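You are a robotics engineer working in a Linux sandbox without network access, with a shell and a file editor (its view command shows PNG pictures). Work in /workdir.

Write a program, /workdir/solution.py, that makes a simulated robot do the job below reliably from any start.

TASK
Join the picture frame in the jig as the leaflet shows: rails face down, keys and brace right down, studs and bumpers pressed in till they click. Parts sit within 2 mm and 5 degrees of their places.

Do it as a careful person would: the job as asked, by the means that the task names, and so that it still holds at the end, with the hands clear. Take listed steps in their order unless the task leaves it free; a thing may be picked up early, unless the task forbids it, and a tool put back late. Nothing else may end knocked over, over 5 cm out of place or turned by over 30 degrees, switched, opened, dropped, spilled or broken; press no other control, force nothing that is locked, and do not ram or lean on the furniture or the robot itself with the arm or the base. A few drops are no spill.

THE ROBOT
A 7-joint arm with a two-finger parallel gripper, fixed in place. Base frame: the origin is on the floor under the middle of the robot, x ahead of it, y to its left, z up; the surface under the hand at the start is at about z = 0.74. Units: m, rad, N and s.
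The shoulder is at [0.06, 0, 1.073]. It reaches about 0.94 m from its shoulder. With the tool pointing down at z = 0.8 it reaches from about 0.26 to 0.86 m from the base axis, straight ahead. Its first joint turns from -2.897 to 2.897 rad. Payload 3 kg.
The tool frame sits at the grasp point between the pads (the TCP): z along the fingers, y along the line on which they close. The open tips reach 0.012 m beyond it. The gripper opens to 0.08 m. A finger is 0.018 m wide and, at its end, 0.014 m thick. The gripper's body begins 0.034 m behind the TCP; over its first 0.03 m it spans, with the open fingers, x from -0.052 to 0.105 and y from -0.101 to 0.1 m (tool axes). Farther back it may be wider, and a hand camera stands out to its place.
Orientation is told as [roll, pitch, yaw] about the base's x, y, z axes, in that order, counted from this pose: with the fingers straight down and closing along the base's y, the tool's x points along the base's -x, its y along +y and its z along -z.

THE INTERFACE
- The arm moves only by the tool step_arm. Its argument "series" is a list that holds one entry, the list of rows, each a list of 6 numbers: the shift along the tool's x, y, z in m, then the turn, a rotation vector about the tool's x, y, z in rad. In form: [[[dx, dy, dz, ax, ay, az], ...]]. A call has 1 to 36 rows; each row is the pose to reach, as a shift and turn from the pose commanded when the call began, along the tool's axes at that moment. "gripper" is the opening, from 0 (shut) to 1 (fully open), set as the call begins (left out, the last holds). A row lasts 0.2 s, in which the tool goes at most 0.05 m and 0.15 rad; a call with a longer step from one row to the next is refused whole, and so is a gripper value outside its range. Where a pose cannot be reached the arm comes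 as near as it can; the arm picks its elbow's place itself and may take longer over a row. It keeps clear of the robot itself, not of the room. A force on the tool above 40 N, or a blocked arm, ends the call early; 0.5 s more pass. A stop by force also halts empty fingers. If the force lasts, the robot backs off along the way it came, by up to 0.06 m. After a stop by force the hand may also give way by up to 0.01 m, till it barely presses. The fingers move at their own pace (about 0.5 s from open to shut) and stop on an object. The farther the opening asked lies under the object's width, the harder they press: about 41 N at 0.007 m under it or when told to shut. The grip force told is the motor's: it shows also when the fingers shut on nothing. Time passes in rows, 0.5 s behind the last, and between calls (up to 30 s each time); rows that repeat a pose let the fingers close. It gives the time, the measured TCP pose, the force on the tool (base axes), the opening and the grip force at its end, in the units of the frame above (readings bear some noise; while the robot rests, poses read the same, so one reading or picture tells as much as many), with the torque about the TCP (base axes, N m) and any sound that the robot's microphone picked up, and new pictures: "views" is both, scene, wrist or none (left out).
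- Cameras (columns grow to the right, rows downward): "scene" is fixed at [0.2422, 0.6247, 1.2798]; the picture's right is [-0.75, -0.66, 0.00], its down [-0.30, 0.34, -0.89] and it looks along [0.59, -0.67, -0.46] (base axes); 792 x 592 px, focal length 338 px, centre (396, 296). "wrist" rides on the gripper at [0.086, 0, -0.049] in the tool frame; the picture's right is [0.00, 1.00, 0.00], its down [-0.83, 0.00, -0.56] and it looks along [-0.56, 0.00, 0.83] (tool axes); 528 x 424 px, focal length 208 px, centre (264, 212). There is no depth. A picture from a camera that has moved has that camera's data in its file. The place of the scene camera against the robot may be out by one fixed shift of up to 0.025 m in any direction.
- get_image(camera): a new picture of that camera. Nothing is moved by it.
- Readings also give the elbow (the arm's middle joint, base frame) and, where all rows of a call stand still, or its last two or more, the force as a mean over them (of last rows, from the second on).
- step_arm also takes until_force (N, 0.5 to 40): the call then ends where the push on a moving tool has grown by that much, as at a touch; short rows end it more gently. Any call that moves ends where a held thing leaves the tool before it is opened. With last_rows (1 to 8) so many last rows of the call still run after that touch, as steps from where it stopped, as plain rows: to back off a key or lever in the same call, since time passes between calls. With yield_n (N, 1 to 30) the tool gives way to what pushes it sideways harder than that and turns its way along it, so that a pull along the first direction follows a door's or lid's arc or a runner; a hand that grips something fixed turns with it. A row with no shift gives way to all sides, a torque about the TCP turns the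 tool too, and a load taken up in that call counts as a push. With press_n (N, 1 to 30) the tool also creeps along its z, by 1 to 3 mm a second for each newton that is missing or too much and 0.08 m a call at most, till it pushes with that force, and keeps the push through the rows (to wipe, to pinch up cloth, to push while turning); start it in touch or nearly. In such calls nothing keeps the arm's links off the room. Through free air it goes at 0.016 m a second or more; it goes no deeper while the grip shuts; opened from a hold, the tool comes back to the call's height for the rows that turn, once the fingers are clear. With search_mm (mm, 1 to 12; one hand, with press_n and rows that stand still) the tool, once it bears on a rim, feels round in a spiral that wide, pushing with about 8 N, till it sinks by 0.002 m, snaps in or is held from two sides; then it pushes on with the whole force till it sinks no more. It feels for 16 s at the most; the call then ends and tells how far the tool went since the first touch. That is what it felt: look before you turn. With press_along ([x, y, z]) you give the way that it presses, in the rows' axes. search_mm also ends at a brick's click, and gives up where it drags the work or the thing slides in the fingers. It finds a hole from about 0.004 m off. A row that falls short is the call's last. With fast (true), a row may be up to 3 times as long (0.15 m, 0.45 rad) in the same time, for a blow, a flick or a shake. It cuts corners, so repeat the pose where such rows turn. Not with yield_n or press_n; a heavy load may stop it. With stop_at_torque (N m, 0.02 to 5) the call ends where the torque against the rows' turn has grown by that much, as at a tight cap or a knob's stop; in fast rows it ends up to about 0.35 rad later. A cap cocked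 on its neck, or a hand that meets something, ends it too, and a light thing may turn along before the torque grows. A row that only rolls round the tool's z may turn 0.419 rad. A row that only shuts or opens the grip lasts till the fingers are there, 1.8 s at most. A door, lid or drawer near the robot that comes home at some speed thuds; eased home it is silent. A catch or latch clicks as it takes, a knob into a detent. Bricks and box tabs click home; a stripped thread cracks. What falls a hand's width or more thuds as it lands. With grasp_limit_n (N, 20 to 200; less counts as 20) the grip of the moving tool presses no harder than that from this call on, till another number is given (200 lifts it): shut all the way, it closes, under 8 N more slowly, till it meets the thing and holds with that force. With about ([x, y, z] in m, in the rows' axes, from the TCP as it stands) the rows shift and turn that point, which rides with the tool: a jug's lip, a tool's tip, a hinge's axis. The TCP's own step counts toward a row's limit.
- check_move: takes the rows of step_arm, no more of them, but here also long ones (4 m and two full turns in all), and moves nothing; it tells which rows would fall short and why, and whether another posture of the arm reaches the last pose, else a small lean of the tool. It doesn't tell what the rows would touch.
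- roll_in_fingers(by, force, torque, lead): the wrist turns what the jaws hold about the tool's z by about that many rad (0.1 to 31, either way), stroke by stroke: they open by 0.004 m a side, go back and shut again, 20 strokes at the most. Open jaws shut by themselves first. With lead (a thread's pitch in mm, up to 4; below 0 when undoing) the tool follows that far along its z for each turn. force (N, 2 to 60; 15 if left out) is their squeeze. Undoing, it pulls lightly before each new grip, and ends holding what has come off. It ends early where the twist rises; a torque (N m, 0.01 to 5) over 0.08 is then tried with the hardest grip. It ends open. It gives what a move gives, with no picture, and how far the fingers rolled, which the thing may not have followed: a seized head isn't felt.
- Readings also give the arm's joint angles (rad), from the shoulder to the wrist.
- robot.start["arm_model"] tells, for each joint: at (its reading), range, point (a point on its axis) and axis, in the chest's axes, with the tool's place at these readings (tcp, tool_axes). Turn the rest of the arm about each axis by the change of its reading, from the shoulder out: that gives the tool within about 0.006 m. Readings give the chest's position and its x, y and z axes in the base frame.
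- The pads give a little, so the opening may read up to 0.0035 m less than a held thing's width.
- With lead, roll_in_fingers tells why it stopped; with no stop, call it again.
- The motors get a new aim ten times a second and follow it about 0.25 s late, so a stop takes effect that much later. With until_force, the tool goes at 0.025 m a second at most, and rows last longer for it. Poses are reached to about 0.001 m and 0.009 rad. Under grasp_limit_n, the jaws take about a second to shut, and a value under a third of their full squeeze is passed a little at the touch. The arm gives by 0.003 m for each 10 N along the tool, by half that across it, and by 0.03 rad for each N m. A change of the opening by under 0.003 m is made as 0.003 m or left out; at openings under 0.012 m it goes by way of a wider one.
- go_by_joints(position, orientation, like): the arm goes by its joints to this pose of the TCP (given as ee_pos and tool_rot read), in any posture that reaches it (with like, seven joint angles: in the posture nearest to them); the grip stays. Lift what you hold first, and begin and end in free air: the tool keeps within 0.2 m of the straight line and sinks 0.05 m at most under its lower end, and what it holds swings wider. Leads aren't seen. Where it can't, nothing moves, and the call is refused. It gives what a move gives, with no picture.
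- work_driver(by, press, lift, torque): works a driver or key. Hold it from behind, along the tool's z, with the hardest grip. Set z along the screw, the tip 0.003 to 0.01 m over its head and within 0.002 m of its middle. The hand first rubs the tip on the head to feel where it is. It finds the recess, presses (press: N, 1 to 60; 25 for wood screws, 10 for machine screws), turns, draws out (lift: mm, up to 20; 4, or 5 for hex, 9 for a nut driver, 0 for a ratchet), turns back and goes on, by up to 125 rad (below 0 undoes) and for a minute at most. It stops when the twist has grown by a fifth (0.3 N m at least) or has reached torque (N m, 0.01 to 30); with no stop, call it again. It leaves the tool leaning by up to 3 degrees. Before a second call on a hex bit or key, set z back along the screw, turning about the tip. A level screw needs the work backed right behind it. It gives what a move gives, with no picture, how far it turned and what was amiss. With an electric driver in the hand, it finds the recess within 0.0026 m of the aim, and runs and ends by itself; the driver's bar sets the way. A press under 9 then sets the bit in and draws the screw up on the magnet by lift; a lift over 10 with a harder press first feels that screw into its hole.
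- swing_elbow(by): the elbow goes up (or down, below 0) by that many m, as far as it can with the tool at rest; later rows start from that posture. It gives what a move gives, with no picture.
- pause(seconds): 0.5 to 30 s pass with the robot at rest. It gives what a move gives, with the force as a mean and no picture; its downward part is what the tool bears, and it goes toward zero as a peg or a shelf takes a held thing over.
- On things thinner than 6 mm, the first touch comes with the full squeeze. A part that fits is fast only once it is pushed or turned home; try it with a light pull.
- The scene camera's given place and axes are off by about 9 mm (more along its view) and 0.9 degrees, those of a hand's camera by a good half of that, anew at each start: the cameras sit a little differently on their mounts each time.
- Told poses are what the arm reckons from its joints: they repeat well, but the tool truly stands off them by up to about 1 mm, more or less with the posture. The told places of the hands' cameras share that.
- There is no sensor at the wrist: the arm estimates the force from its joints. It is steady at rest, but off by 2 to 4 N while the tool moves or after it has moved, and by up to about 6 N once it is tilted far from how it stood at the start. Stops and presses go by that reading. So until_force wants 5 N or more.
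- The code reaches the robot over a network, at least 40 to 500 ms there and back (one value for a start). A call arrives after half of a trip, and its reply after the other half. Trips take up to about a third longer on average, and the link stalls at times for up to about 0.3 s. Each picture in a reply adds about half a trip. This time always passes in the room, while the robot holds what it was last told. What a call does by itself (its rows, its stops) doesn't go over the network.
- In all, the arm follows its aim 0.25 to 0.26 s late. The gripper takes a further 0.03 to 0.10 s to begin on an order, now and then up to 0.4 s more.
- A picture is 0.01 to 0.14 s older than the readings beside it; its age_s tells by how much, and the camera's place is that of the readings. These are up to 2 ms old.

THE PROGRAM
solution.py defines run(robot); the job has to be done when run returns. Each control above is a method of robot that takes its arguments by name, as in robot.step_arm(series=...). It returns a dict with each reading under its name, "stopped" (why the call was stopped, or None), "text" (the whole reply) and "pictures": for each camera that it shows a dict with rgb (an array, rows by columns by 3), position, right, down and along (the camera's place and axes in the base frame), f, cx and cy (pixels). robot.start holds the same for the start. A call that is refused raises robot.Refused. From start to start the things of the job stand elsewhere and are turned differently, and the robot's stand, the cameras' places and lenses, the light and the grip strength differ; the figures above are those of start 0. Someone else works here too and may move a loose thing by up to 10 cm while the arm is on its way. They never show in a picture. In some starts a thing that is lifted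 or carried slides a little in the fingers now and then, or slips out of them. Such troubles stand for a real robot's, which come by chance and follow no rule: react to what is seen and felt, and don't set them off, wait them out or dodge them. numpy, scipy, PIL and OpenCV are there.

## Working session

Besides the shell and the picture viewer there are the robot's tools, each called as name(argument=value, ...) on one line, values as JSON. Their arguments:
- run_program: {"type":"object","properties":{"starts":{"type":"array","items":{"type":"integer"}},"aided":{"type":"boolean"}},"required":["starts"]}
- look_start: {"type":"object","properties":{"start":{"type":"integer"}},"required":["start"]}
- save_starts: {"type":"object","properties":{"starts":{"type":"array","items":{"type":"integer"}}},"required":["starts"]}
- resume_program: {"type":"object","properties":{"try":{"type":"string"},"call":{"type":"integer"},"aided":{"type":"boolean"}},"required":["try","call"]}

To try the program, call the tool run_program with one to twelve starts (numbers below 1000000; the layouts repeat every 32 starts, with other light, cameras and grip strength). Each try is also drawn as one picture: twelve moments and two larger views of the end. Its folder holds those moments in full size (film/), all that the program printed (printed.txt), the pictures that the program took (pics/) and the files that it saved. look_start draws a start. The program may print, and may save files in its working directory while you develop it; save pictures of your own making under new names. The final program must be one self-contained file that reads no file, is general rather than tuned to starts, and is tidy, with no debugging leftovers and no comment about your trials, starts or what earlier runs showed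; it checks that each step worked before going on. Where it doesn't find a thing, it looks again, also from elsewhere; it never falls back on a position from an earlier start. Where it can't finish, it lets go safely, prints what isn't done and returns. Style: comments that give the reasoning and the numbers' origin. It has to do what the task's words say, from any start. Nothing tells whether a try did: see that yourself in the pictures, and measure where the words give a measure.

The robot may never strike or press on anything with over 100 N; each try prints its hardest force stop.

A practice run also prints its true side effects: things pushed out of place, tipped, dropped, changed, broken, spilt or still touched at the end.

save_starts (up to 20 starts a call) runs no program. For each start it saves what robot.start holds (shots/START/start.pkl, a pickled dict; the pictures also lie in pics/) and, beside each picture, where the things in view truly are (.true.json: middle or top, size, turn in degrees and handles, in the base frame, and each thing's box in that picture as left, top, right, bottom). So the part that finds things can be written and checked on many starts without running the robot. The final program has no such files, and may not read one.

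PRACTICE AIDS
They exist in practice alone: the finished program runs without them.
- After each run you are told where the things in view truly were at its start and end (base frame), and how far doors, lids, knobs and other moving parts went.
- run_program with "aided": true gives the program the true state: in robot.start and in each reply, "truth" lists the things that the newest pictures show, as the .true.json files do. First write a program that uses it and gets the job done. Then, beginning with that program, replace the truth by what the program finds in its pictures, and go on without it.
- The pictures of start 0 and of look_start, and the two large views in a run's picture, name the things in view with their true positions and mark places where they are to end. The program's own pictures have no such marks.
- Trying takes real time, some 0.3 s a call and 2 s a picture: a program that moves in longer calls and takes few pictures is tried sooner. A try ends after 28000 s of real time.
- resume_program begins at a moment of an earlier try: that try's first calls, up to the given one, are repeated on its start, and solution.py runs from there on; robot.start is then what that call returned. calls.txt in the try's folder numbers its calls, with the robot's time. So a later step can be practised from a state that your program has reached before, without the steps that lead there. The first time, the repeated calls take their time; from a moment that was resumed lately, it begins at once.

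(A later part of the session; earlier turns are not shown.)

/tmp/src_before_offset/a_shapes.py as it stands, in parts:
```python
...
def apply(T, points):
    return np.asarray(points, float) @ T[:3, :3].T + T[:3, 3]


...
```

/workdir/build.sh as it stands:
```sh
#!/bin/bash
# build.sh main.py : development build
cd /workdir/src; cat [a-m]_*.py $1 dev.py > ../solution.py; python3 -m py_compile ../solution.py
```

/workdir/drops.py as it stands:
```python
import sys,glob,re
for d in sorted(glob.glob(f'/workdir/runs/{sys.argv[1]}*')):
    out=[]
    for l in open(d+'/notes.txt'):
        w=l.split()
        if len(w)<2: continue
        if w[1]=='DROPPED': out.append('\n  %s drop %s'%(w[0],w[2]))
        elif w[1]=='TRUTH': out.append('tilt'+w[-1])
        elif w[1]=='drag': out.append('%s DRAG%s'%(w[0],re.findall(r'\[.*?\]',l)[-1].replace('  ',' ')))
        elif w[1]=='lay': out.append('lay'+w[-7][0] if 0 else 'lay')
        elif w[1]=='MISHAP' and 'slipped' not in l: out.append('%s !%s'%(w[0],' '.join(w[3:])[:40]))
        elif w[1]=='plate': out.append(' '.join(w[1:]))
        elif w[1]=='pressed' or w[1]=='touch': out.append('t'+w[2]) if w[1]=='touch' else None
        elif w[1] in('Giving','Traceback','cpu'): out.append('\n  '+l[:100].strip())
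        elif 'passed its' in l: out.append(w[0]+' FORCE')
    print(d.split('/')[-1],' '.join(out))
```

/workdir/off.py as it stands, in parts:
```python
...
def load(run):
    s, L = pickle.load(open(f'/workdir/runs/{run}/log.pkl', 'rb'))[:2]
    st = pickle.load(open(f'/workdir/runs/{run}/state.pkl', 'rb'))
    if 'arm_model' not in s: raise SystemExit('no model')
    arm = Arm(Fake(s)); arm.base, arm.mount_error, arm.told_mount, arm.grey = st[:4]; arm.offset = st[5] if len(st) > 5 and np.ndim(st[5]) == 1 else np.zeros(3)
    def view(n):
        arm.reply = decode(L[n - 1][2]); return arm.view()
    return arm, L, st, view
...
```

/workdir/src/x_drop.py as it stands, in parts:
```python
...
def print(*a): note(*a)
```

```bash
cd /workdir && python3 drops.py 026; for s in 108 110 111; do echo == $s; tail -n 12 runs/026_start$s/notes.txt | cut -c1-220; done
```

```text
026_start108 plate 0.68 jig height 749.93 t-0.27 t0.07 t-0.45 t0.35 t-0.51 t-0.23 t0.31 
  #176 drop key lay t-0.27 t-0.10 lay 
  #245 drop stud #250 !stud is not where it was #255 !stud is not where it was #259 !stud is not where it was #263 !stud is not where it was #267 !stud is not where it was #274 !stud is not where it was #277 !stud is not where it was #281 !stud is not where it was #286 !stud is not where it was #292 !stud is not where it was #296 !stud is not where it was #300 !stud is not where it was 
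  #300 Giving up: the stud would not go in.  Not done: stud, stud, bumper, bumper 
  #301 cpu 56.77
026_start109 plate 0.12 jig height 750.54 t0.00 t-0.10 t-0.02 t-0.39 
  #102 drop key t-0.02 
  #133 drop key 
  #146 drop key 
  #159 drop key t-0.28 t-0.19 
  #216 drop key lay 
  #229 drop key t-0.22 
  #264 drop brace tilt13 
  #279 drop brace tilt7 
  #294 drop brace t-0.30 t1.49 t1.11 t1.86 t1.65 
  #413 cpu 52.82
026_start110 plate 0.58 jig height 749.75 t-0.26 t-0.14 t-0.18 t-0.22 t-0.24 t-0.07 
  #142 drop key lay 
  #167 drop key t0.04 
  #200 drop key lay t-0.23 tilt180 t-0.30 lay 
  #282 drop stud tilt180 lay t1.02 t1.08 t1.39 
  #377 drop bumper tilt180 
  #390 drop bumper tilt180 lay 
  #417 drop bumper tilt180 lay tilt180 lay 
  #455 drop bumper tilt180 #462 !bumper is not where it was tilt180 #466 !bumper is not where it was tilt180 
  #477 drop bumper tilt180 #484 !bumper is not where it was tilt180 #488 !bumper is not where it was tilt180 #492 !bumper is not where it was 
  #492 Giving up: the bumper would not go in.  Not done: bumper 
  #493 cpu 97.38
026_start111 plate 1.06 jig height 750.33 t-0.61 t-0.29 t-0.65 t-0.34 t-0.76 
  #119 drop key t-0.26 t-0.44 t-0.54 
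  #197 drop brace #205 !brace is not where it was 
  #219 drop brace tilt90 lay #242 DRAG[-46.21 19.09  0. ] tilt90 lay #266 DRAG[-46.21 19.09  0. ] tilt90 #279 DRAG[49.82 4.27 0. ] tilt90 lay #304 DRAG[-46.32 18.82  0. ] tilt90 lay tilt90 lay #342 DRAG[-46.11 19.34  0. ] 
  #346 Giving up: the brace would not go in.  Not done: brace, stud, stud, bumper, bumper 
  #347 cpu 66.73
026_start112 plate 0.46 jig height 748.71 t-0.22 t-0.28 t-0.21 t-0.29 t-0.33 
  #124 drop key t-0.10 
  #158 drop key 
  #171 drop key t-0.47 #197 !looked like a key is a stud lay 
  #212 drop key lay t-0.20 t-0.10 t0.99 #299 !fingers met something beside the stud lay lay 
  #337 drop stud lay t0.91 t1.54 
  #406 drop bumper t1.33 
  #432 cpu 62.40
026_start113 plate 0.79 jig height 750.30 t-0.11 #39 !plain rail is not where it was t-0.09 t-0.45 t-0.25 t-0.55 t-0.16 
  #145 drop key 
  #158 drop key 
  #171 drop key t-0.25 
  #207 drop key t-0.44 
  #242 drop brace tilt12 
  #257 drop brace t-0.30 
  #296 drop stud lay #313 !move was refused: row 1 steps farther th 
  #325 drop stud lay t0.95 lay 
  #373 drop stud lay 
  #387 drop stud t0.95 t1.36 t1.42 
  #463 cpu 65.09
== 108
#299   fit stu -0.21 0.0, stu -0.17 0.0, stu -0.20 -0.0, stu -0.24 0.0, stu -0.20 -0.0, stu -0.22 0.0,
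#299 found stud [198.14 -54.63  12.35] 0.00 up 1.00 0.53 True
#299 hold stud direct [ 0. -0.  3.] yaw 19.96 tilt 0.00 open 29.60 cost 0.81
#300   run 6 [199.86  21.43  71.27] -> [199.91  20.74  71.74] [-0.20 0.10 1.40] 79.90 {'gripper': 1.0}  []
#300   fit stu 0.25 1.0, stu 0.24 -0.0, stu 0.28 -1.0, stu 0.11 0.0, stu 0.11 0.0, stu 0.10 0.0,
#300 relocate stud [198.14 -54.63  12.35] -> stud [197.88 -55.63  12.4 ] 180.00 up -1.000 0.28
#300 MISHAP the stud is not where it was 
#300 Trying again: the stud is not where it was.
#300 checkpoint
#300 Giving up: the stud would not go in.  Not done: stud, stud, bumper, bumper
#301   run 2 [199.91  20.74 150.  ] -> [199.62  21.15 149.94] [2.00 0.40 0.40] 79.90 {}  []
#301 cpu 56.77
== 110
#491 found bumper [-141.35  -99.05   29.77] 162.00 up 0.60 0.45 True
#491 TRUTH pine brace [-0.9   0.95 25.25] tilt 180
#491 hold bumper direct [0.9  0.   1.63] yaw 72.15 tilt -29.79 open 27.00 cost 2.40
#492   run 14 [-212.87  -72.36   83.42] -> [-213.28  -72.54   83.37] [-0.40 1.50 -0.50] 79.90 {'gripper': 1.0}  []
#492   fit bum 0.12 -0.0, bum 0.08 -0.0, bum 0.03 -0.0, bum 0.04 0.0, bum -0.03 0.0, bum 0.04 -0.0,
#492 relocate bumper [-141.35  -99.05   29.77] -> bumper [-132.7   -93.89    9.  ] -94.14 up -0.000 0.12
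#492 MISHAP the bumper is not where it was 
#492 Trying again: the bumper is not where it was.
#492 checkpoint
#492 Giving up: the bumper would not go in.  Not done: bumper
#493   run 2 [-213.28  -72.54  150.  ] -> [-213.73  -72.9   149.87] [-0.90 -0.10 0.10] 79.90 {}  []
#493 cpu 97.38
== 111
#342   fit bra 0.40 1.0, bra 0.41 1.0, bra 0.41 1.0, bra 0.42 1.0,
#342   fit bra 0.76 -0.0, bra 0.76 -0.0, bra 0.76 -0.0, bra 0.76 0.0,
#342 relocate brace [200.  80.  11.] -> brace [199.84  79.95  11.12] 89.75 up 0.001 0.76
#342 drag brace [199.83  79.95  34.12] [-46.11  19.34   0.  ]
#343   run 13 [199.83  79.95  49.12] -> [200.6   80.7   49.52] [0.90 -0.60 0.60] 0.00 {'gripper': 0.0}  []
#344   run 13 [199.83  79.95  30.12] -> [199.33  80.2   33.42] [-0.30 -1.40 2.40] 0.00 {'until_force': 5} stopped in row 13: the force on the tool changed b []
#345   run 18 [153.22  99.54  33.42] -> [154.81  99.67  33.45] [-0.30 -2.90 5.50] 0.00 {'press_n': 6, 'until_force': 15}  []
#346   run 4 [154.81  99.67  63.45] -> [153.57  99.46  59.45] [2.20 0.10 -0.30] 0.00 {}  []
#346 checkpoint
#346 Giving up: the brace would not go in.  Not done: brace, stud, stud, bumper, bumper
#347   run 3 [153.57  99.46 150.  ] -> [153.33  98.85 150.55] [1.00 -0.20 -0.60] 0.00 {}  []
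#347 cpu 66.73
```

```bash
cd /workdir && cat tile.py; grep -n "TRUE\|relocate\|found" runs/026_start108/notes.txt | tail -n 30 | cut -c1-150; python3 tile.py 026_start108:250:198,-55,10:40 026_start108:300:198,-55,10:40 026_start110:492:-141,-99,28:60 026_start110:491:-141,-99,28:80 026_start111:342:200,80,10:120
```

```text
"""tile.py run:call[:x,y,z][:size] ... -> /tmp/m.png"""
from off import *
tiles = []; cache = {}
for a in sys.argv[1:]:
    p = a.split(':'); run = p[0]
    if run not in cache: cache[run] = load(run)
    arm, L, st, view = cache[run]; v = view(int(p[1]))
    size = int(p[3]) if len(p) > 3 else 110
    c = v.project(np.array(p[2].split(','), float)) if len(p) > 2 and p[2] not in ('', 'h') else np.array([264., 290.]) if len(p) > 2 and p[2] == 'h' else None
    if c is None: im = cv2.resize(bgr(v), (400, 320), interpolation=cv2.INTER_AREA)
    else: im = cv2.resize(cv2.getRectSubPix(bgr(v), (size, size), tuple(c)), (320, 320), interpolation=cv2.INTER_CUBIC)
    cv2.putText(im, run[9:] + ':' + p[1], (3, 14), 0, 0.5, (255, 255, 0), 1); tiles.append(im)
rows = [np.hstack(tiles[i:i + 4]) for i in range(0, len(tiles), 4)]; W = max(r.shape[1] for r in rows)
cv2.imwrite('/tmp/m.png', np.vstack([np.pad(r, ((0, 0), (0, W - r.shape[1]), (0, 0))) for r in rows]))
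568:#238 relocate stud [ 180.88 -198.89   -1.23] -> stud [ 180.95 -198.82   -0.77] 168.92 up -0.001 0.70
590:#249 found stud [198.17 -54.81  12.3 ] -0.00 up 1.00 0.44 True
594:#250 relocate stud [198.17 -54.81  12.3 ] -> stud [200.49 -53.96  12.3 ] 180.00 up -1.000 0.25
614:#254 found stud [196.81 -55.88  12.27] -180.00 up -1.00 0.48 True
618:#255 relocate stud [196.81 -55.88  12.27] -> stud [196.07 -60.59   7.84] 72.44 up -0.000 0.27
627:#257 found stud [197.55 -55.14  12.27] 0.00 up 1.00 0.46 True
631:#258 relocate stud [197.55 -55.14  12.27] -> stud [198.01 -56.25  12.17] -0.00 up 1.000 0.44
635:#259 relocate stud [198.01 -56.25  12.17] -> stud [197.36 -54.8    7.64] -107.97 up -0.000 0.16
644:#262 found stud [195.32 -63.78  12.31] 0.00 up 1.00 0.47 True
648:#263 relocate stud [195.32 -63.78  12.31] -> stud [196.15 -59.98   7.7 ] -100.11 up 0.000 0.26
655:#265 found stud [197.3  -55.28  12.2 ] 180.00 up -1.00 0.45 True
659:#266 relocate stud [197.3  -55.28  12.2 ] -> stud [198.64 -54.81  12.33] -180.00 up -1.000 0.32
663:#267 relocate stud [198.64 -54.81  12.33] -> stud [198.06 -55.24   7.43] -108.34 up -0.000 -0.01
685:#273 found stud [198.38 -54.67  12.35] -0.00 up 1.00 0.50 True
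689:#274 relocate stud [198.38 -54.67  12.35] -> stud [195.91 -61.59   7.87] 72.24 up -0.000 0.23
698:#276 found stud [198.49 -54.73  12.37] -0.00 up 1.00 0.55 True
702:#277 relocate stud [198.49 -54.73  12.37] -> stud [196.   -60.42   7.97] 72.45 up -0.000 0.23
711:#279 found stud [197.73 -55.08  12.28] -0.00 up 1.00 0.52 True
715:#280 relocate stud [197.73 -55.08  12.28] -> stud [197.82 -56.68  12.21] 0.00 up 1.000 0.38
719:#281 relocate stud [197.82 -56.68  12.21] -> stud [197.87 -55.25   7.84] -108.03 up -0.000 0.16
729:#284 found stud [195.33 -64.53  12.34] 0.00 up 1.00 0.48 True
733:#285 relocate stud [195.33 -64.53  12.34] -> stud [195.03 -63.95  12.28] 180.00 up -1.000 0.34
737:#286 relocate stud [195.03 -63.95  12.28] -> stud [195.05 -63.86  12.57] -180.00 up -1.000 0.11
759:#291 found stud [198.08 -54.98  12.33] 0.00 up 1.00 0.47 True
763:#292 relocate stud [198.08 -54.98  12.33] -> stud [195.76 -61.53  12.31] 180.00 up -1.000 0.29
771:#294 found stud [198.05 -54.64  12.35] -0.00 up 1.00 0.49 True
775:#295 relocate stud [198.05 -54.64  12.35] -> stud [197.69 -56.3   12.21] -0.00 up 1.000 0.51
779:#296 relocate stud [197.69 -56.3   12.21] -> stud [197.59 -55.1    7.78] 73.10 up 0.000 0.18
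788:#299 found stud [198.14 -54.63  12.35] 0.00 up 1.00 0.53 True
792:#300 relocate stud [198.14 -54.63  12.35] -> stud [197.88 -55.63  12.4 ] 180.00 up -1.000 0.28
```

View /tmp/m.png

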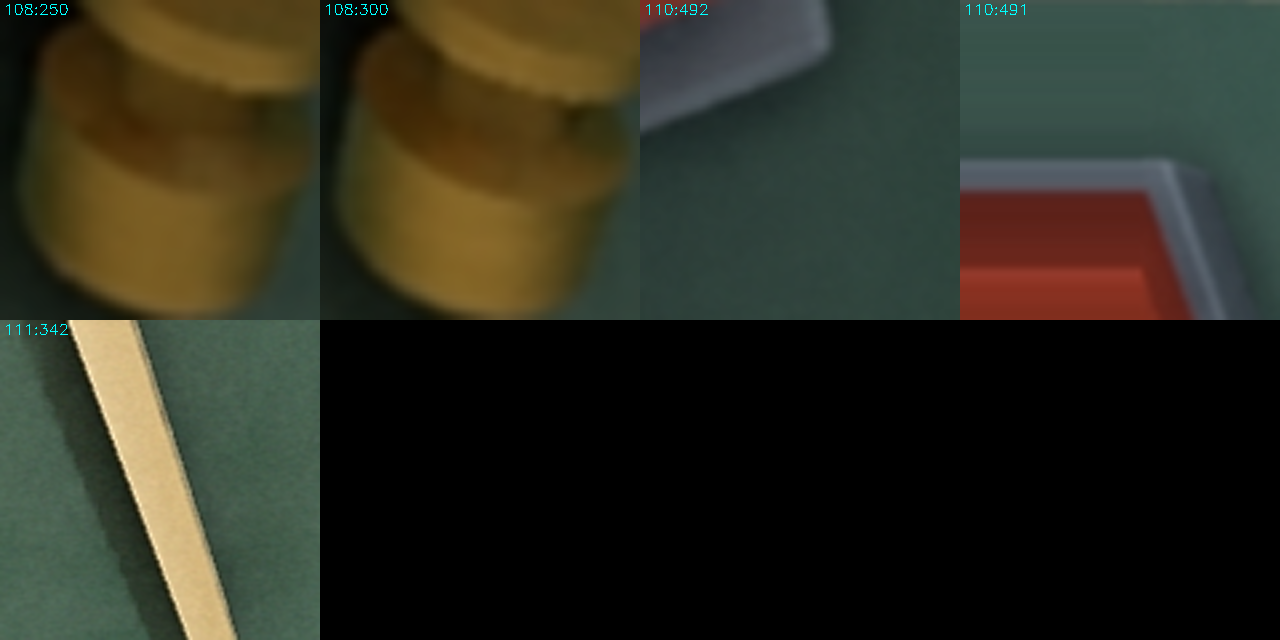

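```bash
cd /workdir && python3 - <<'E'
import pickle,numpy as np
from off import *
for run,calls,name in (('026_start108',[250],'stud'),('026_start110',[377,390,417,455,460,462,466,477,480,484,491],'bumper')):
    arm,L,st,view=load(run)
    for c in calls:
        for k in (c-1,c-2,c-3,c-4):
            tr=L[k][2].get('truth',[])
            if tr and L[k][2].get('pictures'):
                print(run,c,[(apply(arm.base,1e3*np.array(t['centre'])).round(1).tolist(),t.get('tilt')) for t in tr if name in t['name']]);break
E
grep -n "DROPPED\|found\|relocate\|MISHAP\|lay down\|hold " runs/026_start110/notes.txt | sed -n '/#455/,$p' | cut -c1-150 | head -n 40
python3 tile.py 026_start108:250:198,-55,10:110 026_start108:259:198,-55,10:110 026_start110:480 026_start110:491
```

```text
1120:#455 DROPPED bumper [ 58.62 -80.71  70.48] 15.07
1123:#457 MISHAP the part slipped out of the fingers 
1140:#461 found bumper [268.62 246.3   -0.05] 108.00 up 0.60 0.76 True
1144:#462 relocate bumper [268.62 246.3   -0.05] -> bumper [267.69 253.57  -0.56] 54.00 up 0.598 0.17
1145:#462 MISHAP the bumper is not where it was 
1161:#465 found bumper [  7.34 -93.34   9.05] -155.97 up 0.00 0.43 False
1162:#465 found bumper [125.17  37.38   9.77] -0.08 up 0.57 0.42 False
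1163:#465 found bumper [123.52  14.32   8.64] 108.01 up 0.59 0.40 False
1164:#465 found bumper [125.89 -22.96   9.16] 0.01 up 0.59 0.40 False
1165:#465 found bumper [ 28.63 -43.45  20.67] -0.05 up 0.60 0.37 False
1166:#465 found bumper [230.22 191.89   8.  ] 90.00 up 0.60 0.35 False
1167:#465 found bumper [ 28.97 -93.25  21.06] -60.09 up 0.00 0.30 False
1168:#465 found bumper [134.04 -93.28   7.97] -126.01 up 0.60 0.30 False
1169:#465 found bumper [139.52  92.82  20.53] 126.01 up 0.60 0.27 False
1170:#465 found bumper [129.21 -55.69   9.01] 96.39 up -0.00 0.19 False
1181:#465 found bumper [ 15.68 -91.78  20.34] -161.99 up 0.60 0.48 True
1185:#466 relocate bumper [ 15.68 -91.78  20.34] -> bumper [ 21.25 -95.58  22.35] -0.00 up 1.000 0.25
1186:#466 MISHAP the bumper is not where it was 
1201:#468 found bumper [-67.35 -94.97  19.14] -180.00 up 0.59 0.42 False
1202:#468 found bumper [-41.52 -95.7   10.25] -0.00 up 1.00 0.37 False
1203:#468 found bumper [-29.04 -95.73  10.25] -0.00 up 1.00 0.36 False
1204:#468 found bumper [ 68.7  -96.08   9.1 ] -0.02 up 0.60 0.34 False
1205:#468 found bumper [  4.71 -94.21   9.12] 162.00 up 0.59 0.31 False
1206:#468 found bumper [  9.88 -94.25   9.05] 162.00 up 0.59 0.30 False
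1207:#468 found bumper [ 34.32 -94.93  19.11] 0.00 up 0.60 0.29 False
1208:#468 found bumper [-90.52 -96.73   9.06] 93.93 up -0.00 0.27 False
1209:#468 found bumper [-124.19  -96.52    8.93] 0.01 up 0.57 0.22 False
1210:#468 found bumper [126.52 -98.52   7.44] -54.01 up 0.61 0.18 False
1221:#468 found bumper [ 47.6  -78.14  42.15] -150.85 up -0.00 0.75 True
1223:#468 hold bumper direct [-4.97  0.    5.41] yaw 132.42 tilt 45.26 open 32.00 cost 1.50
1226:#469 relocate bumper [ 47.6  -78.14  42.15] -> bumper [ 47.18 -77.87  42.07] -157.35 up -0.001 0.70
1227:#469 hold bumper direct [-5.1   0.    4.99] yaw 131.33 tilt 49.85 open 32.00 cost 1.53
1230:#470 relocate bumper [ 47.18 -77.87  42.07] -> bumper [ 47.23 -77.82  42.12] -157.37 up -0.001 0.75
1231:#470 hold bumper direct [-5.1   0.    4.99] yaw 131.29 tilt 49.85 open 32.00 cost 1.53
1242:#477 DROPPED bumper [ 17.74 -68.26  61.26] -174.12
1245:#479 MISHAP the part slipped out of the fingers 
1278:#483 found bumper [-70.48 -96.29   9.9 ] 179.99 up 0.59 0.46 True
1282:#484 relocate bumper [-70.48 -96.29   9.9 ] -> bumper [-65.9  -96.04  22.2 ] -0.00 up 1.000 0.35
1283:#484 MISHAP the bumper is not where it was 
1299:#487 found bumper [-438.24  -54.53   10.72] 125.98 up 0.59 0.48 TrueTraceback (most recent call last):
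  File "<stdin>", line 9, in <module>
  File "<string>", line 2113, in print
  File "<string>", line 2129, in note
  File "<string>", line 2113, in print
  File "<string>", line 2129, in note
  File "<string>", line 2113, in print
  File "<string>", line 2129, in note
  File "<string>", line 2113, in print
  File "<string>", line 2129, in note
  File "<string>", line 2113, in print
  File "<string>", line 2129, in note
  File "<string>", line 2113, in print
  File "<string>", line 2129, in note
  File "<string>", line 2113, in print
  File "<string>", line 2129, in note
  File "<string>", line 2113, in print
  File "<string>", line 2129, in note
  File "<string>", line 2113, in print
  File "<string>", line 2129, in note
  File "<string>", line 2113, in print
  File "<string>", line 2129, in note
  File "<string>", line 2113, in print
  File "<string>", line 2129, in note
  File "<string>", line 2113, in print
  File "<string>", line 2129, in note
  File "<string>", line 2113, in print
  File "<string>", line 2129, in note
  File "<string>", line 2113, in print
  File "<string>", line 2129, in note
  File "<string>", line 2113, in print
  File "<string>", line 2129, in note
  File "<string>", line 2113, in print
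  File "<string>", line 2129, in note
  File "<string>", line 2113, in print
  File "<string>", line 2129, in note
  File "<string>", line 2113, in print
  File "<string>", line 2129, in note
  File "<string>", line 2113, in print
  File "<string>", line 2129, in note
  File "<string>", line 2113, in print
  File "<string>", line 2129, in note
  File "<string>", line 2113, in print
  File "<string>", line 2129, in note
  File "<string>", line 2113, in print
  File "<string>", line 2129, in note
  File "<string>", line 2113, in print
  File "<string>", line 2129, in note
  File "<string>", line 2113, in print
  File "<string>", line 2129, in note
  File "<string>", line 2113, in print
  File "<string>", line 2129, in note
  File "<string>", line 2113, in print
  File "<string>", line 2129, in note
  File "<string>", line 2113, in print
  File "<string>", line 2129, in note
  File "<string>", line 2113, in print
  File "<string>", line 2129, in note
  File "<string>", line 2113, in print
  File "<string>", line 2129, in note
  File "<string>", line 2113, in print
  File "<string>", line 2129, in note
  File "<string>", line 2113, in print
  File "<string>", line 2129, in note
  File "<string>", line 2113, in print
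  File "<string>", line 2129, in note
  File "<string>", line 2113, in print
  File "<string>", line 2129, in note
  File "<string>", line 2113, in print
  File "<string>", line 2129, in note
  File "<string>", line 2113, in print
  File "<string>", line 2129, in note
  File "<string>", line 2113, in print
  File "<string>", line 2129, in note
  File "<string>", line 2113, in print
  File "<string>", line 2129, in note
  File "<string>", line 2113, in print
  File "<string>", line 2129, in note
  File "<string>", line 2113, in print
  File "<string>", line 2129, in note
  File "<string>", line 2113, in print
  File "<string>", line 2129, in note
  File "<string>", line 2113, in print
  File "<string>", line 2129, in note
  File "<string>", line 2113, in print
  File "<string>", line 2129, in note
  File "<string>", line 2113, in print
  File "<string>", line 2129, in note
  File "<string>", line 2113, in print
  File "<string>", line 2129, in note
  File "<string>", line 2113, in print
  File "<string>", line 2129, in note
  File "<string>", line 2113, in print
  File "<string>", line 2129, in note
  File "<string>", line 2113, in print
  File "<string>", line 2129, in note
  File "<string>", line 2113, in print
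  File "<string>", line 2129, in note
  File "<string>", line 2113, in print
  File "<string>", line 2129, in note
  File "<string>", line 2113, in print
  File "<string>", line 2129, in note
  File "<string>", line 2113, in print
  File "<string>", line 2129, in note
  File "<string>", line 2113, in print
  File "<string>", line 2129, in note
  File "<string>", line 2113, in print
  File "<string>", line 2129, in note
  File "<string>", line 2113, in print
  File "<string>", line 2129, in note
  File "<string>", line 2113, in print
  File "<string>", line 2129, in note
  File "<string>", line 2113, in print
  File "<string>", line 2129, in note
  File "<string>", line 2113, in print
  File "<string>", line 2129, in note
  File "<string>", line 2113, in print
  File "<string>", line 2129, in note
  File "<string>", line 2113, in print
  File "<string>", line 2129, in note
  File "<string>", line 2113, in print
  File "<string>", line 2129, in note
  File "<string>", line 2113, in print
  File "<string>", line 2129, in note
  File "<string>", line 2113, in print
  File "<string>", line 2129, in note
  File "<string>", line 2113, in print
  File "<string>", line 2129, in note
  File "<string>", line 2113, in print
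  File "<string>", line 2129, in note
  File "<string>", line 2113, in print
  File "<string>", line 2129, in note
  File "<string>", line 2113, in print
  File "<string>", line 2129, in note
  File "<string>", line 2113, in print
  File "<string>", line 2129, in note
  File "<string>", line 2113, in print
  File "<string>", line 2129, in note
  File "<string>", line 2113, in print
  File "<string>", line 2129, in note
  File "<string>", line 2113, in print
  File "<string>", line 2129, in note
  File "<string>", line 2113, in print
  File "<string>", line 2129, in note
  File "<string>", line 2113, in print
  File "<string>", line 2129, in note
  File "<string>", line 2113, in print
  File "<string>", line 2129, in note
  File "<string>", line 2113, in print
  File "<string>", line 2129, in note
  File "<string>", line 2113, in print
  File "<string>", line 2129, in note
  File "<string>", line 2113, in print
  File "<string>", line 2129, in note
  File "<string>", line 2113, in print
  File "<string>", line 2129, in note
  File "<string>", line 2113, in print
  File "<string>", line 2129, in note
  File "<string>", line 2113, in print
  File "<string>", line 2129, in note
  File "<string>", line 2113, in print
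  File "<string>", line 2129, in note
  File "<string>", line 2113, in print
  File "<string>", line 2129, in note
  File "<string>", line 2113, in print
  File "<string>", line 2129, in note
  File "<string>", line 2113, in print
  File "<string>", line 2129, in note
  File "<string>", line 2113, in print
  File "<string>", line 2129, in note
  File "<string>", line 2113, in print
  File "<string>", line 2129, in note
  File "<string>", line 2113, in print
  File "<string>", line 2129, in note
  File "<string>", line 2113, in print
  File "<string>", line 2129, in note
  File "<string>", line 2113, in print
  File "<string>", line 2129, in note
  File "<string>", line 2113, in print
  File "<string>", line 2129, in note
  File "<string>", line 2113, in print
  File "<string>", line 2129, in note
  File "<string>", line 2113, in print
  File "<string>", line 2129, in note
  File "<string>", line 2113, in print
  File "<string>", line 2129, in note
  File "<string>", line 2113, in print
  File "<string>", line 2129, in note
  File "<string>", line 2113, in print
  File "<string>", line 2129, in note
  File "<string>", line 2113, in print
  File "<string>", line 2129, in note
  File "<string>", line 2113, in print
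  File "<string>", line 2129, in note
  File "<string>", line 2113, in print
  File "<string>", line 2129, in note
  File "<string>", line 2113, in print
  File "<string>", line 2129, in note
  File "<string>", line 2113, in print
  File "<string>", line 2129, in note
  File "<string>", line 2113, in print
  File "<string>", line 2129, in note
  File "<string>", line 2113, in print
  File "<string>", line 2129, in note
  File "<string>", line 2113, in print
  File "<string>", line 2129, in note
  File "<string>", line 2113, in print
  File "<string>", line 2129, in note
  File "<string>", line 2113, in print
  File "<string>", line 2129, in note
  File "<string>", line 2113, in print
  File "<string>", line 2129, in note
  File "<string>", line 2113, in print
  File "<string>", line 2129, in note
  File "<string>", line 2113, in print
  File "<string>", line 2129, in note
  File "<string>", line 2113, in print
  File "<string>", line 2129, in note
  File "<string>", line 2113, in print
  File "<string>", line 2129, in note
  File "<string>", line 2113, in print
  File "<string>", line 2129, in note
  File "<string>", line 2113, in print
  File "<string>", line 2129, in note
  File "<string>", line 2113, in print
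  File "<string>", line 2129, in note
  File "<string>", line 2113, in print
  File "<string>", line 2129, in note
  File "<string>", line 2113, in print
  File "<string>", line 2129, in note
  File "<string>", line 2113, in print
  File "<string>", line 2129, in note
  File "<string>", line 2113, in print
  File "<string>", line 2129, in note
  File "<string>", line 2113, in print
  File "<string>", line 2129, in note
  File "<string>", line 2113, in print
  File "<string>", line 2129, in note
  File "<string>", line 2113, in print
  File "<string>", line 2129, in note
  File "<string>", line 2113, in print
  File "<string>", line 2129, in note
  File "<string>", line 2113, in print
  File "<string>", line 2129, in note
  File "<string>", line 2113, in print
  File "<string>", line 2129, in note
  File "<string>", line 2113, in print
  File "<string>", line 2129, in note
  File "<string>", line 2113, in print
  File "<string>", line 2129, in note
  File "<string>", line 2113, in print
  File "<string>", line 2129, in note
  File "<string>", line 2113, in print
  File "<string>", line 2129, in note
  File "<string>", line 2113, in print
  File "<string>", line 2129, in note
  File "<string>", line 2113, in print
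  File "<string>", line 2129, in note
  File "<string>", line 2113, in print
  File "<string>", line 2129, in note
  File "<string>", line 2113, in print
  File "<string>", line 2129, in note
  File "<string>", line 2113, in print
  File "<string>", line 2129, in note
  File "<string>", line 2113, in print
  File "<string>", line 2129, in note
  File "<string>", line 2113, in print
  File "<string>", line 2129, in note
  File "<string>", line 2113, in print
  File "<string>", line 2129, in note
  File "<string>", line 2113, in print
  File "<string>", line 2129, in note
  File "<string>", line 2113, in print
  File "<string>", line 2129, in note
  File "<string>", line 2113, in print
  File "<string>", line 2129, in note
  File "<string>", line 2113, in print
  File "<string>", line 2129, in note
  File "<string>", line 2113, in print
  File "<string>", line 2129, in note
  File "<string>", line 2113, in print
  File "<string>", line 2129, in note
  File "<string>", line 2113, in print
  File "<string>", line 2129, in note
  File "<string>", line 2113, in print
  File "<string>", line 2129, in note
  File "<string>", line 2113, in print
  File "<string>", line 2129, in note
  File "<string>", line 2113, in print
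  File "<string>", line 2129, in note
  File "<string>", line 2113, in print
  File "<string>", line 2129, in note
  File "<string>", line 2113, in print
  File "<string>", line 2129, in note
  File "<string>", line 2113, in print
  File "<string>", line 2129, in note
  File "<string>", line 2113, in print
  File "<string>", line 2129, in note
  File "<string>", line 2113, in print
  File "<string>", line 2129, in note
  File "<string>", line 2113, in print
  File "<string>", line 2129, in note
  File "<string>", line 2113, in print
  File "<string>", line 2129, in note
  File "<string>", line 2113, in print
  File "<string>", line 2129, in note
  File "<string>", line 2113, in print
  File "<string>", line 2129, in note
  File "<string>", line 2113, in print
  File "<string>", line 2129, in note
  File "<string>", line 2113, in print
  File "<string>", line 2129, in note
  File "<string>", line 2113, in print
  File "<string>", line 2129, in note
  File "<string>", line 2113, in print
  File "<string>", line 2129, in note
  File "<string>", line 2113, in print
  File "<string>", line 2129, in note
  File "<string>", line 2113, in print
  File "<string>", line 2129, in note
  File "<string>", line 2113, in print
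  File "<string>", line 2129, in note
  File "<string>", line 2113, in print
  File "<string>", line 2129, in note
  File "<string>", line 2113, in print
  File "<string>", line 2129, in note
  File "<string>", line 2113, in print
  File "<string>", line 2129, in note
  File "<string>", line 2113, in print
  File "<string>", line 2129, in note
  File "<string>", line 2113, in print
  File "<string>", line 2129, in note
  File "<string>", line 2113, in print
  File "<string>", line 2129, in note
  File "<string>", line 2113, in print
  File "<string>", line 2129, in note
  File "<string>", line 2113, in print
  File "<string>", line 2129, in note
  File "<string>", line 2113, in print
  File "<string>", line 2129, in note
  File "<string>", line 2113, in print
  File "<string>", line 2129, in note
  File "<string>", line 2113, in print
  File "<string>", line 2129, in note
  File "<string>", line 2113, in print
  File "<string>", line 2129, in note
  File "<string>", line 2113, in print
  File "<string>", line 2129, in note
  File "<string>", line 2113, in print
  File "<string>", line 2129, in note
  File "<string>", line 2113, in print
  File "<string>", line 2129, in note
< truncated lines 353-652 >
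..., in note
  File "<string>", line 2113, in print
  File "<string>", line 2129, in note
  File "<string>", line 2113, in print
  File "<string>", line 2129, in note
  File "<string>", line 2113, in print
  File "<string>", line 2129, in note
  File "<string>", line 2113, in print
  File "<string>", line 2129, in note
  File "<string>", line 2113, in print
  File "<string>", line 2129, in note
  File "<string>", line 2113, in print
  File "<string>", line 2129, in note
  File "<string>", line 2113, in print
  File "<string>", line 2129, in note
  File "<string>", line 2113, in print
  File "<string>", line 2129, in note
  File "<string>", line 2113, in print
  File "<string>", line 2129, in note
  File "<string>", line 2113, in print
  File "<string>", line 2129, in note
  File "<string>", line 2113, in print
  File "<string>", line 2129, in note
  File "<string>", line 2113, in print
  File "<string>", line 2129, in note
  File "<string>", line 2113, in print
  File "<string>", line 2129, in note
  File "<string>", line 2113, in print
  File "<string>", line 2129, in note
  File "<string>", line 2113, in print
  File "<string>", line 2129, in note
  File "<string>", line 2113, in print
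  File "<string>", line 2129, in note
  File "<string>", line 2113, in print
  File "<string>", line 2129, in note
  File "<string>", line 2113, in print
  File "<string>", line 2129, in note
  File "<string>", line 2113, in print
  File "<string>", line 2129, in note
  File "<string>", line 2113, in print
  File "<string>", line 2129, in note
  File "<string>", line 2113, in print
  File "<string>", line 2129, in note
  File "<string>", line 2113, in print
  File "<string>", line 2129, in note
  File "<string>", line 2113, in print
  File "<string>", line 2129, in note
  File "<string>", line 2113, in print
  File "<string>", line 2129, in note
  File "<string>", line 2113, in print
  File "<string>", line 2129, in note
  File "<string>", line 2113, in print
  File "<string>", line 2129, in note
  File "<string>", line 2113, in print
  File "<string>", line 2129, in note
  File "<string>", line 2113, in print
  File "<string>", line 2129, in note
  File "<string>", line 2113, in print
  File "<string>", line 2129, in note
  File "<string>", line 2113, in print
  File "<string>", line 2129, in note
  File "<string>", line 2113, in print
  File "<string>", line 2129, in note
  File "<string>", line 2113, in print
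  File "<string>", line 2129, in note
  File "<string>", line 2113, in print
  File "<string>", line 2129, in note
  File "<string>", line 2113, in print
  File "<string>", line 2129, in note
  File "<string>", line 2113, in print
  File "<string>", line 2129, in note
  File "<string>", line 2113, in print
  File "<string>", line 2129, in note
  File "<string>", line 2113, in print
  File "<string>", line 2129, in note
  File "<string>", line 2113, in print
  File "<string>", line 2129, in note
  File "<string>", line 2113, in print
  File "<string>", line 2129, in note
  File "<string>", line 2113, in print
  File "<string>", line 2129, in note
  File "<string>", line 2113, in print
  File "<string>", line 2129, in note
  File "<string>", line 2113, in print
  File "<string>", line 2129, in note
  File "<string>", line 2113, in print
  File "<string>", line 2129, in note
  File "<string>", line 2113, in print
  File "<string>", line 2129, in note
  File "<string>", line 2113, in print
  File "<string>", line 2129, in note
  File "<string>", line 2113, in print
  File "<string>", line 2129, in note
  File "<string>", line 2113, in print
  File "<string>", line 2129, in note
  File "<string>", line 2113, in print
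  File "<string>", line 2129, in note
  File "<string>", line 2113, in print
  File "<string>", line 2129, in note
  File "<string>", line 2113, in print
  File "<string>", line 2129, in note
  File "<string>", line 2113, in print
  File "<string>", line 2129, in note
  File "<string>", line 2113, in print
  File "<string>", line 2129, in note
  File "<string>", line 2113, in print
  File "<string>", line 2129, in note
  File "<string>", line 2113, in print
  File "<string>", line 2129, in note
  File "<string>", line 2113, in print
  File "<string>", line 2129, in note
  File "<string>", line 2113, in print
  File "<string>", line 2129, in note
  File "<string>", line 2113, in print
  File "<string>", line 2129, in note
  File "<string>", line 2113, in print
  File "<string>", line 2129, in note
  File "<string>", line 2113, in print
  File "<string>", line 2129, in note
  File "<string>", line 2113, in print
  File "<string>", line 2129, in note
  File "<string>", line 2113, in print
  File "<string>", line 2129, in note
  File "<string>", line 2113, in print
  File "<string>", line 2129, in note
  File "<string>", line 2113, in print
  File "<string>", line 2129, in note
  File "<string>", line 2113, in print
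  File "<string>", line 2129, in note
  File "<string>", line 2113, in print
  File "<string>", line 2129, in note
  File "<string>", line 2113, in print
  File "<string>", line 2129, in note
  File "<string>", line 2113, in print
  File "<string>", line 2129, in note
  File "<string>", line 2113, in print
  File "<string>", line 2129, in note
  File "<string>", line 2113, in print
  File "<string>", line 2129, in note
  File "<string>", line 2113, in print
  File "<string>", line 2129, in note
  File "<string>", line 2113, in print
  File "<string>", line 2129, in note
  File "<string>", line 2113, in print
  File "<string>", line 2129, in note
  File "<string>", line 2113, in print
  File "<string>", line 2129, in note
  File "<string>", line 2113, in print
  File "<string>", line 2129, in note
  File "<string>", line 2113, in print
  File "<string>", line 2129, in note
  File "<string>", line 2113, in print
  File "<string>", line 2129, in note
  File "<string>", line 2113, in print
  File "<string>", line 2129, in note
  File "<string>", line 2113, in print
  File "<string>", line 2129, in note
  File "<string>", line 2113, in print
  File "<string>", line 2129, in note
  File "<string>", line 2113, in print
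  File "<string>", line 2129, in note
  File "<string>", line 2113, in print
  File "<string>", line 2129, in note
  File "<string>", line 2113, in print
  File "<string>", line 2129, in note
  File "<string>", line 2113, in print
  File "<string>", line 2129, in note
  File "<string>", line 2113, in print
  File "<string>", line 2129, in note
  File "<string>", line 2113, in print
  File "<string>", line 2129, in note
  File "<string>", line 2113, in print
  File "<string>", line 2129, in note
  File "<string>", line 2113, in print
  File "<string>", line 2129, in note
  File "<string>", line 2113, in print
  File "<string>", line 2129, in note
  File "<string>", line 2113, in print
  File "<string>", line 2129, in note
  File "<string>", line 2113, in print
  File "<string>", line 2129, in note
  File "<string>", line 2113, in print
  File "<string>", line 2129, in note
  File "<string>", line 2113, in print
  File "<string>", line 2129, in note
  File "<string>", line 2113, in print
  File "<string>", line 2129, in note
  File "<string>", line 2113, in print
  File "<string>", line 2129, in note
  File "<string>", line 2113, in print
  File "<string>", line 2129, in note
  File "<string>", line 2113, in print
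  File "<string>", line 2129, in note
  File "<string>", line 2113, in print
  File "<string>", line 2129, in note
  File "<string>", line 2113, in print
  File "<string>", line 2129, in note
  File "<string>", line 2113, in print
  File "<string>", line 2129, in note
  File "<string>", line 2113, in print
  File "<string>", line 2129, in note
  File "<string>", line 2113, in print
  File "<string>", line 2129, in note
  File "<string>", line 2113, in print
  File "<string>", line 2129, in note
  File "<string>", line 2113, in print
  File "<string>", line 2129, in note
  File "<string>", line 2113, in print
  File "<string>", line 2129, in note
  File "<string>", line 2113, in print
  File "<string>", line 2129, in note
  File "<string>", line 2113, in print
  File "<string>", line 2129, in note
  File "<string>", line 2113, in print
  File "<string>", line 2129, in note
  File "<string>", line 2113, in print
  File "<string>", line 2129, in note
  File "<string>", line 2113, in print
  File "<string>", line 2129, in note
  File "<string>", line 2113, in print
  File "<string>", line 2129, in note
  File "<string>", line 2113, in print
  File "<string>", line 2129, in note
  File "<string>", line 2113, in print
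  File "<string>", line 2129, in note
  File "<string>", line 2113, in print
  File "<string>", line 2129, in note
  File "<string>", line 2113, in print
  File "<string>", line 2129, in note
  File "<string>", line 2113, in print
  File "<string>", line 2129, in note
  File "<string>", line 2113, in print
  File "<string>", line 2129, in note
  File "<string>", line 2113, in print
  File "<string>", line 2129, in note
  File "<string>", line 2113, in print
  File "<string>", line 2129, in note
  File "<string>", line 2113, in print
  File "<string>", line 2129, in note
  File "<string>", line 2113, in print
  File "<string>", line 2129, in note
  File "<string>", line 2113, in print
  File "<string>", line 2129, in note
  File "<string>", line 2113, in print
  File "<string>", line 2129, in note
  File "<string>", line 2113, in print
  File "<string>", line 2129, in note
  File "<string>", line 2113, in print
  File "<string>", line 2129, in note
  File "<string>", line 2113, in print
  File "<string>", line 2129, in note
  File "<string>", line 2113, in print
  File "<string>", line 2129, in note
  File "<string>", line 2113, in print
  File "<string>", line 2129, in note
  File "<string>", line 2113, in print
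  File "<string>", line 2129, in note
  File "<string>", line 2113, in print
  File "<string>", line 2129, in note
  File "<string>", line 2113, in print
  File "<string>", line 2129, in note
  File "<string>", line 2113, in print
  File "<string>", line 2129, in note
  File "<string>", line 2113, in print
  File "<string>", line 2129, in note
  File "<string>", line 2113, in print
  File "<string>", line 2129, in note
  File "<string>", line 2113, in print
  File "<string>", line 2129, in note
  File "<string>", line 2113, in print
  File "<string>", line 2129, in note
  File "<string>", line 2113, in print
  File "<string>", line 2129, in note
  File "<string>", line 2113, in print
  File "<string>", line 2129, in note
  File "<string>", line 2113, in print
  File "<string>", line 2129, in note
  File "<string>", line 2113, in print
  File "<string>", line 2129, in note
  File "<string>", line 2113, in print
  File "<string>", line 2129, in note
  File "<string>", line 2113, in print
  File "<string>", line 2129, in note
  File "<string>", line 2113, in print
  File "<string>", line 2129, in note
  File "<string>", line 2113, in print
  File "<string>", line 2129, in note
  File "<string>", line 2113, in print
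  File "<string>", line 2129, in note
  File "<string>", line 2113, in print
  File "<string>", line 2129, in note
  File "<string>", line 2113, in print
  File "<string>", line 2129, in note
  File "<string>", line 2113, in print
  File "<string>", line 2129, in note
  File "<string>", line 2113, in print
  File "<string>", line 2129, in note
  File "<string>", line 2113, in print
  File "<string>", line 2129, in note
  File "<string>", line 2113, in print
  File "<string>", line 2129, in note
  File "<string>", line 2113, in print
  File "<string>", line 2129, in note
  File "<string>", line 2113, in print
  File "<string>", line 2129, in note
  File "<string>", line 2113, in print
  File "<string>", line 2129, in note
  File "<string>", line 2113, in print
  File "<string>", line 2129, in note
  File "<string>", line 2113, in print
  File "<string>", line 2129, in note
  File "<string>", line 2113, in print
  File "<string>", line 2129, in note
  File "<string>", line 2113, in print
  File "<string>", line 2129, in note
  File "<string>", line 2113, in print
  File "<string>", line 2129, in note
  File "<string>", line 2113, in print
  File "<string>", line 2129, in note
  File "<string>", line 2113, in print
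  File "<string>", line 2129, in note
  File "<string>", line 2113, in print
  File "<string>", line 2129, in note
  File "<string>", line 2113, in print
  File "<string>", line 2129, in note
  File "<string>", line 2113, in print
  File "<string>", line 2129, in note
  File "<string>", line 2113, in print
  File "<string>", line 2129, in note
  File "<string>", line 2113, in print
  File "<string>", line 2129, in note
  File "<string>", line 2113, in print
  File "<string>", line 2129, in note
  File "<string>", line 2113, in print
  File "<string>", line 2129, in note
  File "<string>", line 2113, in print
  File "<string>", line 2129, in note
  File "<string>", line 2113, in print
  File "<string>", line 2129, in note
  File "<string>", line 2113, in print
  File "<string>", line 2129, in note
  File "<string>", line 2113, in print
  File "<string>", line 2129, in note
  File "<string>", line 2113, in print
  File "<string>", line 2129, in note
  File "<string>", line 2113, in print
  File "<string>", line 2129, in note
  File "<string>", line 2113, in print
  File "<string>", line 2127, in note
  File "<string>", line 2127, in <genexpr>
RecursionError: maximum recursion depth exceeded
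```

View /tmp/m.png

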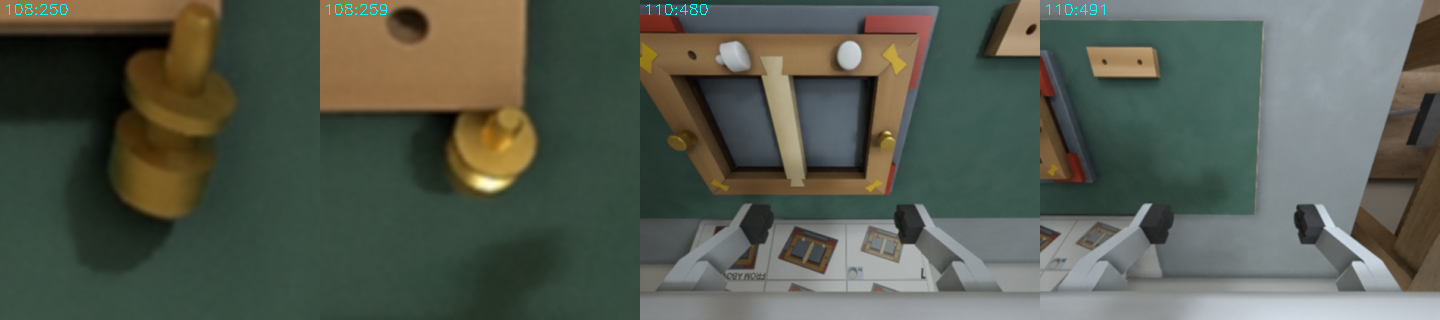

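```bash
cd /workdir && ./build.sh && cat off.py resume.py && python3 - <<'E' 2>&1 | tail -n 20
import pickle,numpy as np
from off import *
for run,calls,name in (('026_start108',[250,259],'stud'),('026_start110',[461,480,484,491],'bumper')):
    arm,L,st,view=load(run)
    for c in calls:
        for k in (c-1,c-2,c-3,c-4):
            tr=L[k][2].get('truth',[])
            if tr and L[k][2].get('pictures'):
                print(run,c,[(apply(arm.base,1e3*np.array(t['centre'])).round(1).tolist(),t.get('tilt')) for t in tr if name in t['name']]);break
E
grep -n -B6 -A3 "refused" runs/026_start113/notes.txt | cut -c1-200
```

```text
"""offline helpers"""
import pickle, glob, sys, time
exec(open('/workdir/solution.py').read())
class Fake:
    def __init__(s, start): s.start = start
def decode(r):
    r = dict(r); r['pictures'] = {c: {**p, 'rgb': cv2.imdecode(p['rgb'], 1)} for c, p in r['pictures'].items()}
    return r
def load(run):
    s, L = pickle.load(open(f'/workdir/runs/{run}/log.pkl', 'rb'))[:2]
    st = pickle.load(open(f'/workdir/runs/{run}/state.pkl', 'rb'))
    if 'arm_model' not in s: raise SystemExit('no model')
    arm = Arm(Fake(s)); arm.base, arm.mount_error, arm.told_mount, arm.grey = st[:4]; arm.offset = st[5] if len(st) > 5 and np.ndim(st[5]) == 1 else np.zeros(3)
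    def view(n):
        arm.reply = decode(L[n - 1][2]); return arm.view()
    return arm, L, st, view
def truth(arm, L, upto=None):
    out = {}
    for _, _, r in L[:upto]:
        for t in r.get('truth', []):
            c = apply(arm.base, 1e3 * np.array(t['centre']))
            out[(t['name'], tuple(np.round(c / 5)))] = (t['name'], c, np.radians(t['yaw']) + heading(arm.base), t['tilt'])
    return list(out.values())
RUNS = ['008_start1', '008_start6', '010_start2', '010_start7', '010_start11', '010_start12', '010_start21']
def bgr(v): return np.ascontiguousarray(np.uint8(v.rgb[..., ::-1]))
"""resume.py RUN CALL: dev build that goes on from that checkpoint"""
import pickle, sys, subprocess
run, call = sys.argv[1], int(sys.argv[2])
subprocess.run(['/workdir/build.sh'] + sys.argv[3:])
ck = pickle.load(open(f'/workdir/runs/{run}/ck.pkl', 'rb'))
if call not in ck: raise SystemExit(str(sorted(ck)))
s = pickle.load(open(f'/workdir/runs/{run}/log.pkl', 'rb'))[0]
keep = {k: s[k] for k in ('arm_model', 'chest position', 'chest axes')}
keep['pictures'] = {c: {**p, 'rgb': p['rgb'][:2, :2]} for c, p in s['pictures'].items()}
open('/workdir/solution.py', 'a').write(f'\nRESUME = _pickle.loads({pickle.dumps((call, ck[call], keep))!r})\n')
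026_start108 250 [([195.7, -60.0, 11.4], 117), ([310.0, -157.7, 2.4], 180)]
026_start108 259 [([195.7, -60.0, 11.4], 117), ([310.0, -157.7, 2.4], 180)]
026_start110 461 [([47.0, -77.1, 41.2], 93), ([-63.0, -70.0, 34.1], 0)]
026_start110 480 [([26.0, -69.1, 41.2], 93), ([-63.0, -70.0, 34.1], 0)]
026_start110 484 [([26.0, -69.1, 41.2], 93), ([-63.0, -70.0, 34.1], 0)]
026_start110 491 [([26.0, -69.1, 41.2], 93), ([-63.0, -70.0, 34.1], 0)]
782-#309   run 9 [-258.47  -28.47   16.43] -> [-258.22  -28.39   16.47] [1.00 0.70 6.50] 14.50 {'until_force': 6}  []
783-#310   run 4 [-258.22  -28.39   16.47] -> [-258.29  -28.32   15.57] [1.60 0.80 4.00] 28.40 {'gripper': 0.35625}  []
784-#311   run 3 [-258.29  -28.32   40.57] -> [-258.02  -28.46   40.47] [2.10 1.60 1.80] 28.40 {}  []
785-#312   run 1 [-258.02  -28.46   80.  ] -> [-257.33  -28.32   78.97] [1.20 0.70 1.80] 28.40 {}  []
786-#312 hold stud direct [ 4.58 -0.    7.27] yaw -75.46 tilt -29.79 open 29.60 cost 1.30
787-#313   run 27 [-194.91   39.25   54.96] -> [-231.84   -3.88   70.59] [-0.60 2.00 1.10] 80.00 {'gripper': 1.0}  [('out of reach, approached as far as the arm can', 'row 11 (row 11: the arm is stret
788:#313 MISHAP a move was refused: row 1 steps farther than a row can; nothing moved 
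789:#313 Trying again: a move was refused: row 1 steps farther than a row can; nothing moved.
790-#313 checkpoint
791-#314   run 15 [-58.22  22.66 125.58] -> [-59.24  23.   125.17] [0.10 -0.20 1.40] 80.00 {'gripper': 1.0}  []
792-#315   run 5 [ 51.78  22.66 125.58] -> [ 52.41  22.7  125.73] [-0.60 4.00 -0.10] 80.00 {'gripper': 1.0}  []
```

```bash
cd /workdir && python3 - <<'E' 2>&1 | tail -n 20
import glob,re,numpy as np
res={}
for d in sorted(glob.glob('runs/0[12]*')):
    if int(d[5:8])<16: continue
    try: T=open(d+'/notes.txt').read().splitlines()
    except: continue
    found={}
    for l in T:
        m=re.match(r'#(\d+) found (\w+) (\[.*?\]) \S+ up \S+ (\S+) True',l)
        if m: found[m[3]]=(m[2],float(m[4]),int(m[1]))
        m=re.match(r'#\d+ relocate (\w+) (\[.*?\]) -> (\w+) (\[.*?\]).* (\S+)$',l)
        if m and m[2] in found:
            n,s,c=found.pop(m[2]); ok=float(m[5])>(0.3 if m[3]=='stud' else .42)
            res.setdefault((n,c>30,ok),[]).append((s,float(m[5])))
for k in sorted(res):
    v=np.array(res[k]); print(k,len(v),'far',np.percentile(v[:,0],[0,5,25,50,100]).round(2),'close',np.percentile(v[:,1],[0,5,25,50,100]).round(2))
E
cat t_find.py
```

```text
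('brace', False, True) 41 far [0.68 0.68 0.75 0.79 0.88] close [0.71 0.72 0.79 0.82 0.87]
('brace', True, True) 24 far [0.4  0.45 0.75 0.8  0.86] close [0.61 0.68 0.8  0.84 0.88]
('bumper', False, True) 81 far [0.72 0.78 0.83 0.88 0.97] close [0.73 0.81 0.88 0.9  0.95]
('bumper', True, False) 5 far [0.45 0.45 0.46 0.48 0.76] close [0.1  0.1  0.12 0.17 0.35]
('bumper', True, True) 14 far [0.74 0.75 0.84 0.9  0.95] close [0.7  0.7  0.77 0.89 0.93]
('key', False, False) 2 far [0.7  0.7  0.72 0.74 0.79] close [-0.29 -0.26 -0.15 -0.01  0.27]
('key', False, True) 188 far [0.51 0.68 0.73 0.77 0.88] close [0.6  0.7  0.76 0.8  0.91]
('key', True, False) 4 far [0.7  0.7  0.7  0.71 0.72] close [0.03 0.05 0.15 0.2  0.3 ]
('key', True, True) 36 far [0.54 0.55 0.7  0.78 0.91] close [0.44 0.55 0.66 0.79 0.91]
('stud', False, True) 84 far [0.19 0.2  0.38 0.46 0.73] close [0.6  0.61 0.66 0.7  0.86]
('stud', True, False) 7 far [0.44 0.45 0.47 0.48 0.55] close [0.23 0.23 0.24 0.26 0.29]
('stud', True, True) 23 far [0.2  0.29 0.45 0.52 0.76] close [0.32 0.34 0.57 0.71 0.89]
from off import *
import off
from multiprocessing import Pool
ALL=[s.name for s in all_seats()]
if '-v' not in sys.argv: off.note=lambda *a:None
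def one(run):
    arm,L,st,view=load(run)
    n0=next(int(l.split()[0][1:]) for l in open(f'/workdir/runs/{run}/notes.txt') if ' calib ' in l)
    ns=[n for n in range(n0+1,n0+10) if L[n-1][2]['pictures']][:6]
    tr=truth(arm,L,ns[-1]); views=[view(n) for n in ns]
    t=time.process_time(); found=find_parts(views,ALL,[Part('jig',np.eye(4))],False); o=''
    for p in found:
        if not tr: o+=' %s%.2f'%(p.name[:2],p.score); continue
        name,c,yaw,tilt=min(tr,key=lambda t:np.hypot(*(t[1]-p.middle)[:2]))
        d=p.middle-c; T=np.degrees(np.arccos(p.pose[2,2].clip(-1,1)))
        if p.name not in name or np.hypot(*d[:2])>3.5 or abs(T-tilt)>8 and p.name!='key' or p.score<(.25 if p.name=='stud' else .55):
            o+=' %s%s(%.2f d%.0f,%.0f T%d/%d)'%(p.name[:3],'' if p.name in name else '!!',p.score,np.hypot(*d[:2]),d[2],T,tilt)
    return '%s %d %.1fs %s'%(run,len(found),time.process_time()-t,o)
runs=[d[5:] for a in sys.argv[1:] for d in sorted(glob.glob('runs/'+a))]
for r in runs: print(one(r))
```

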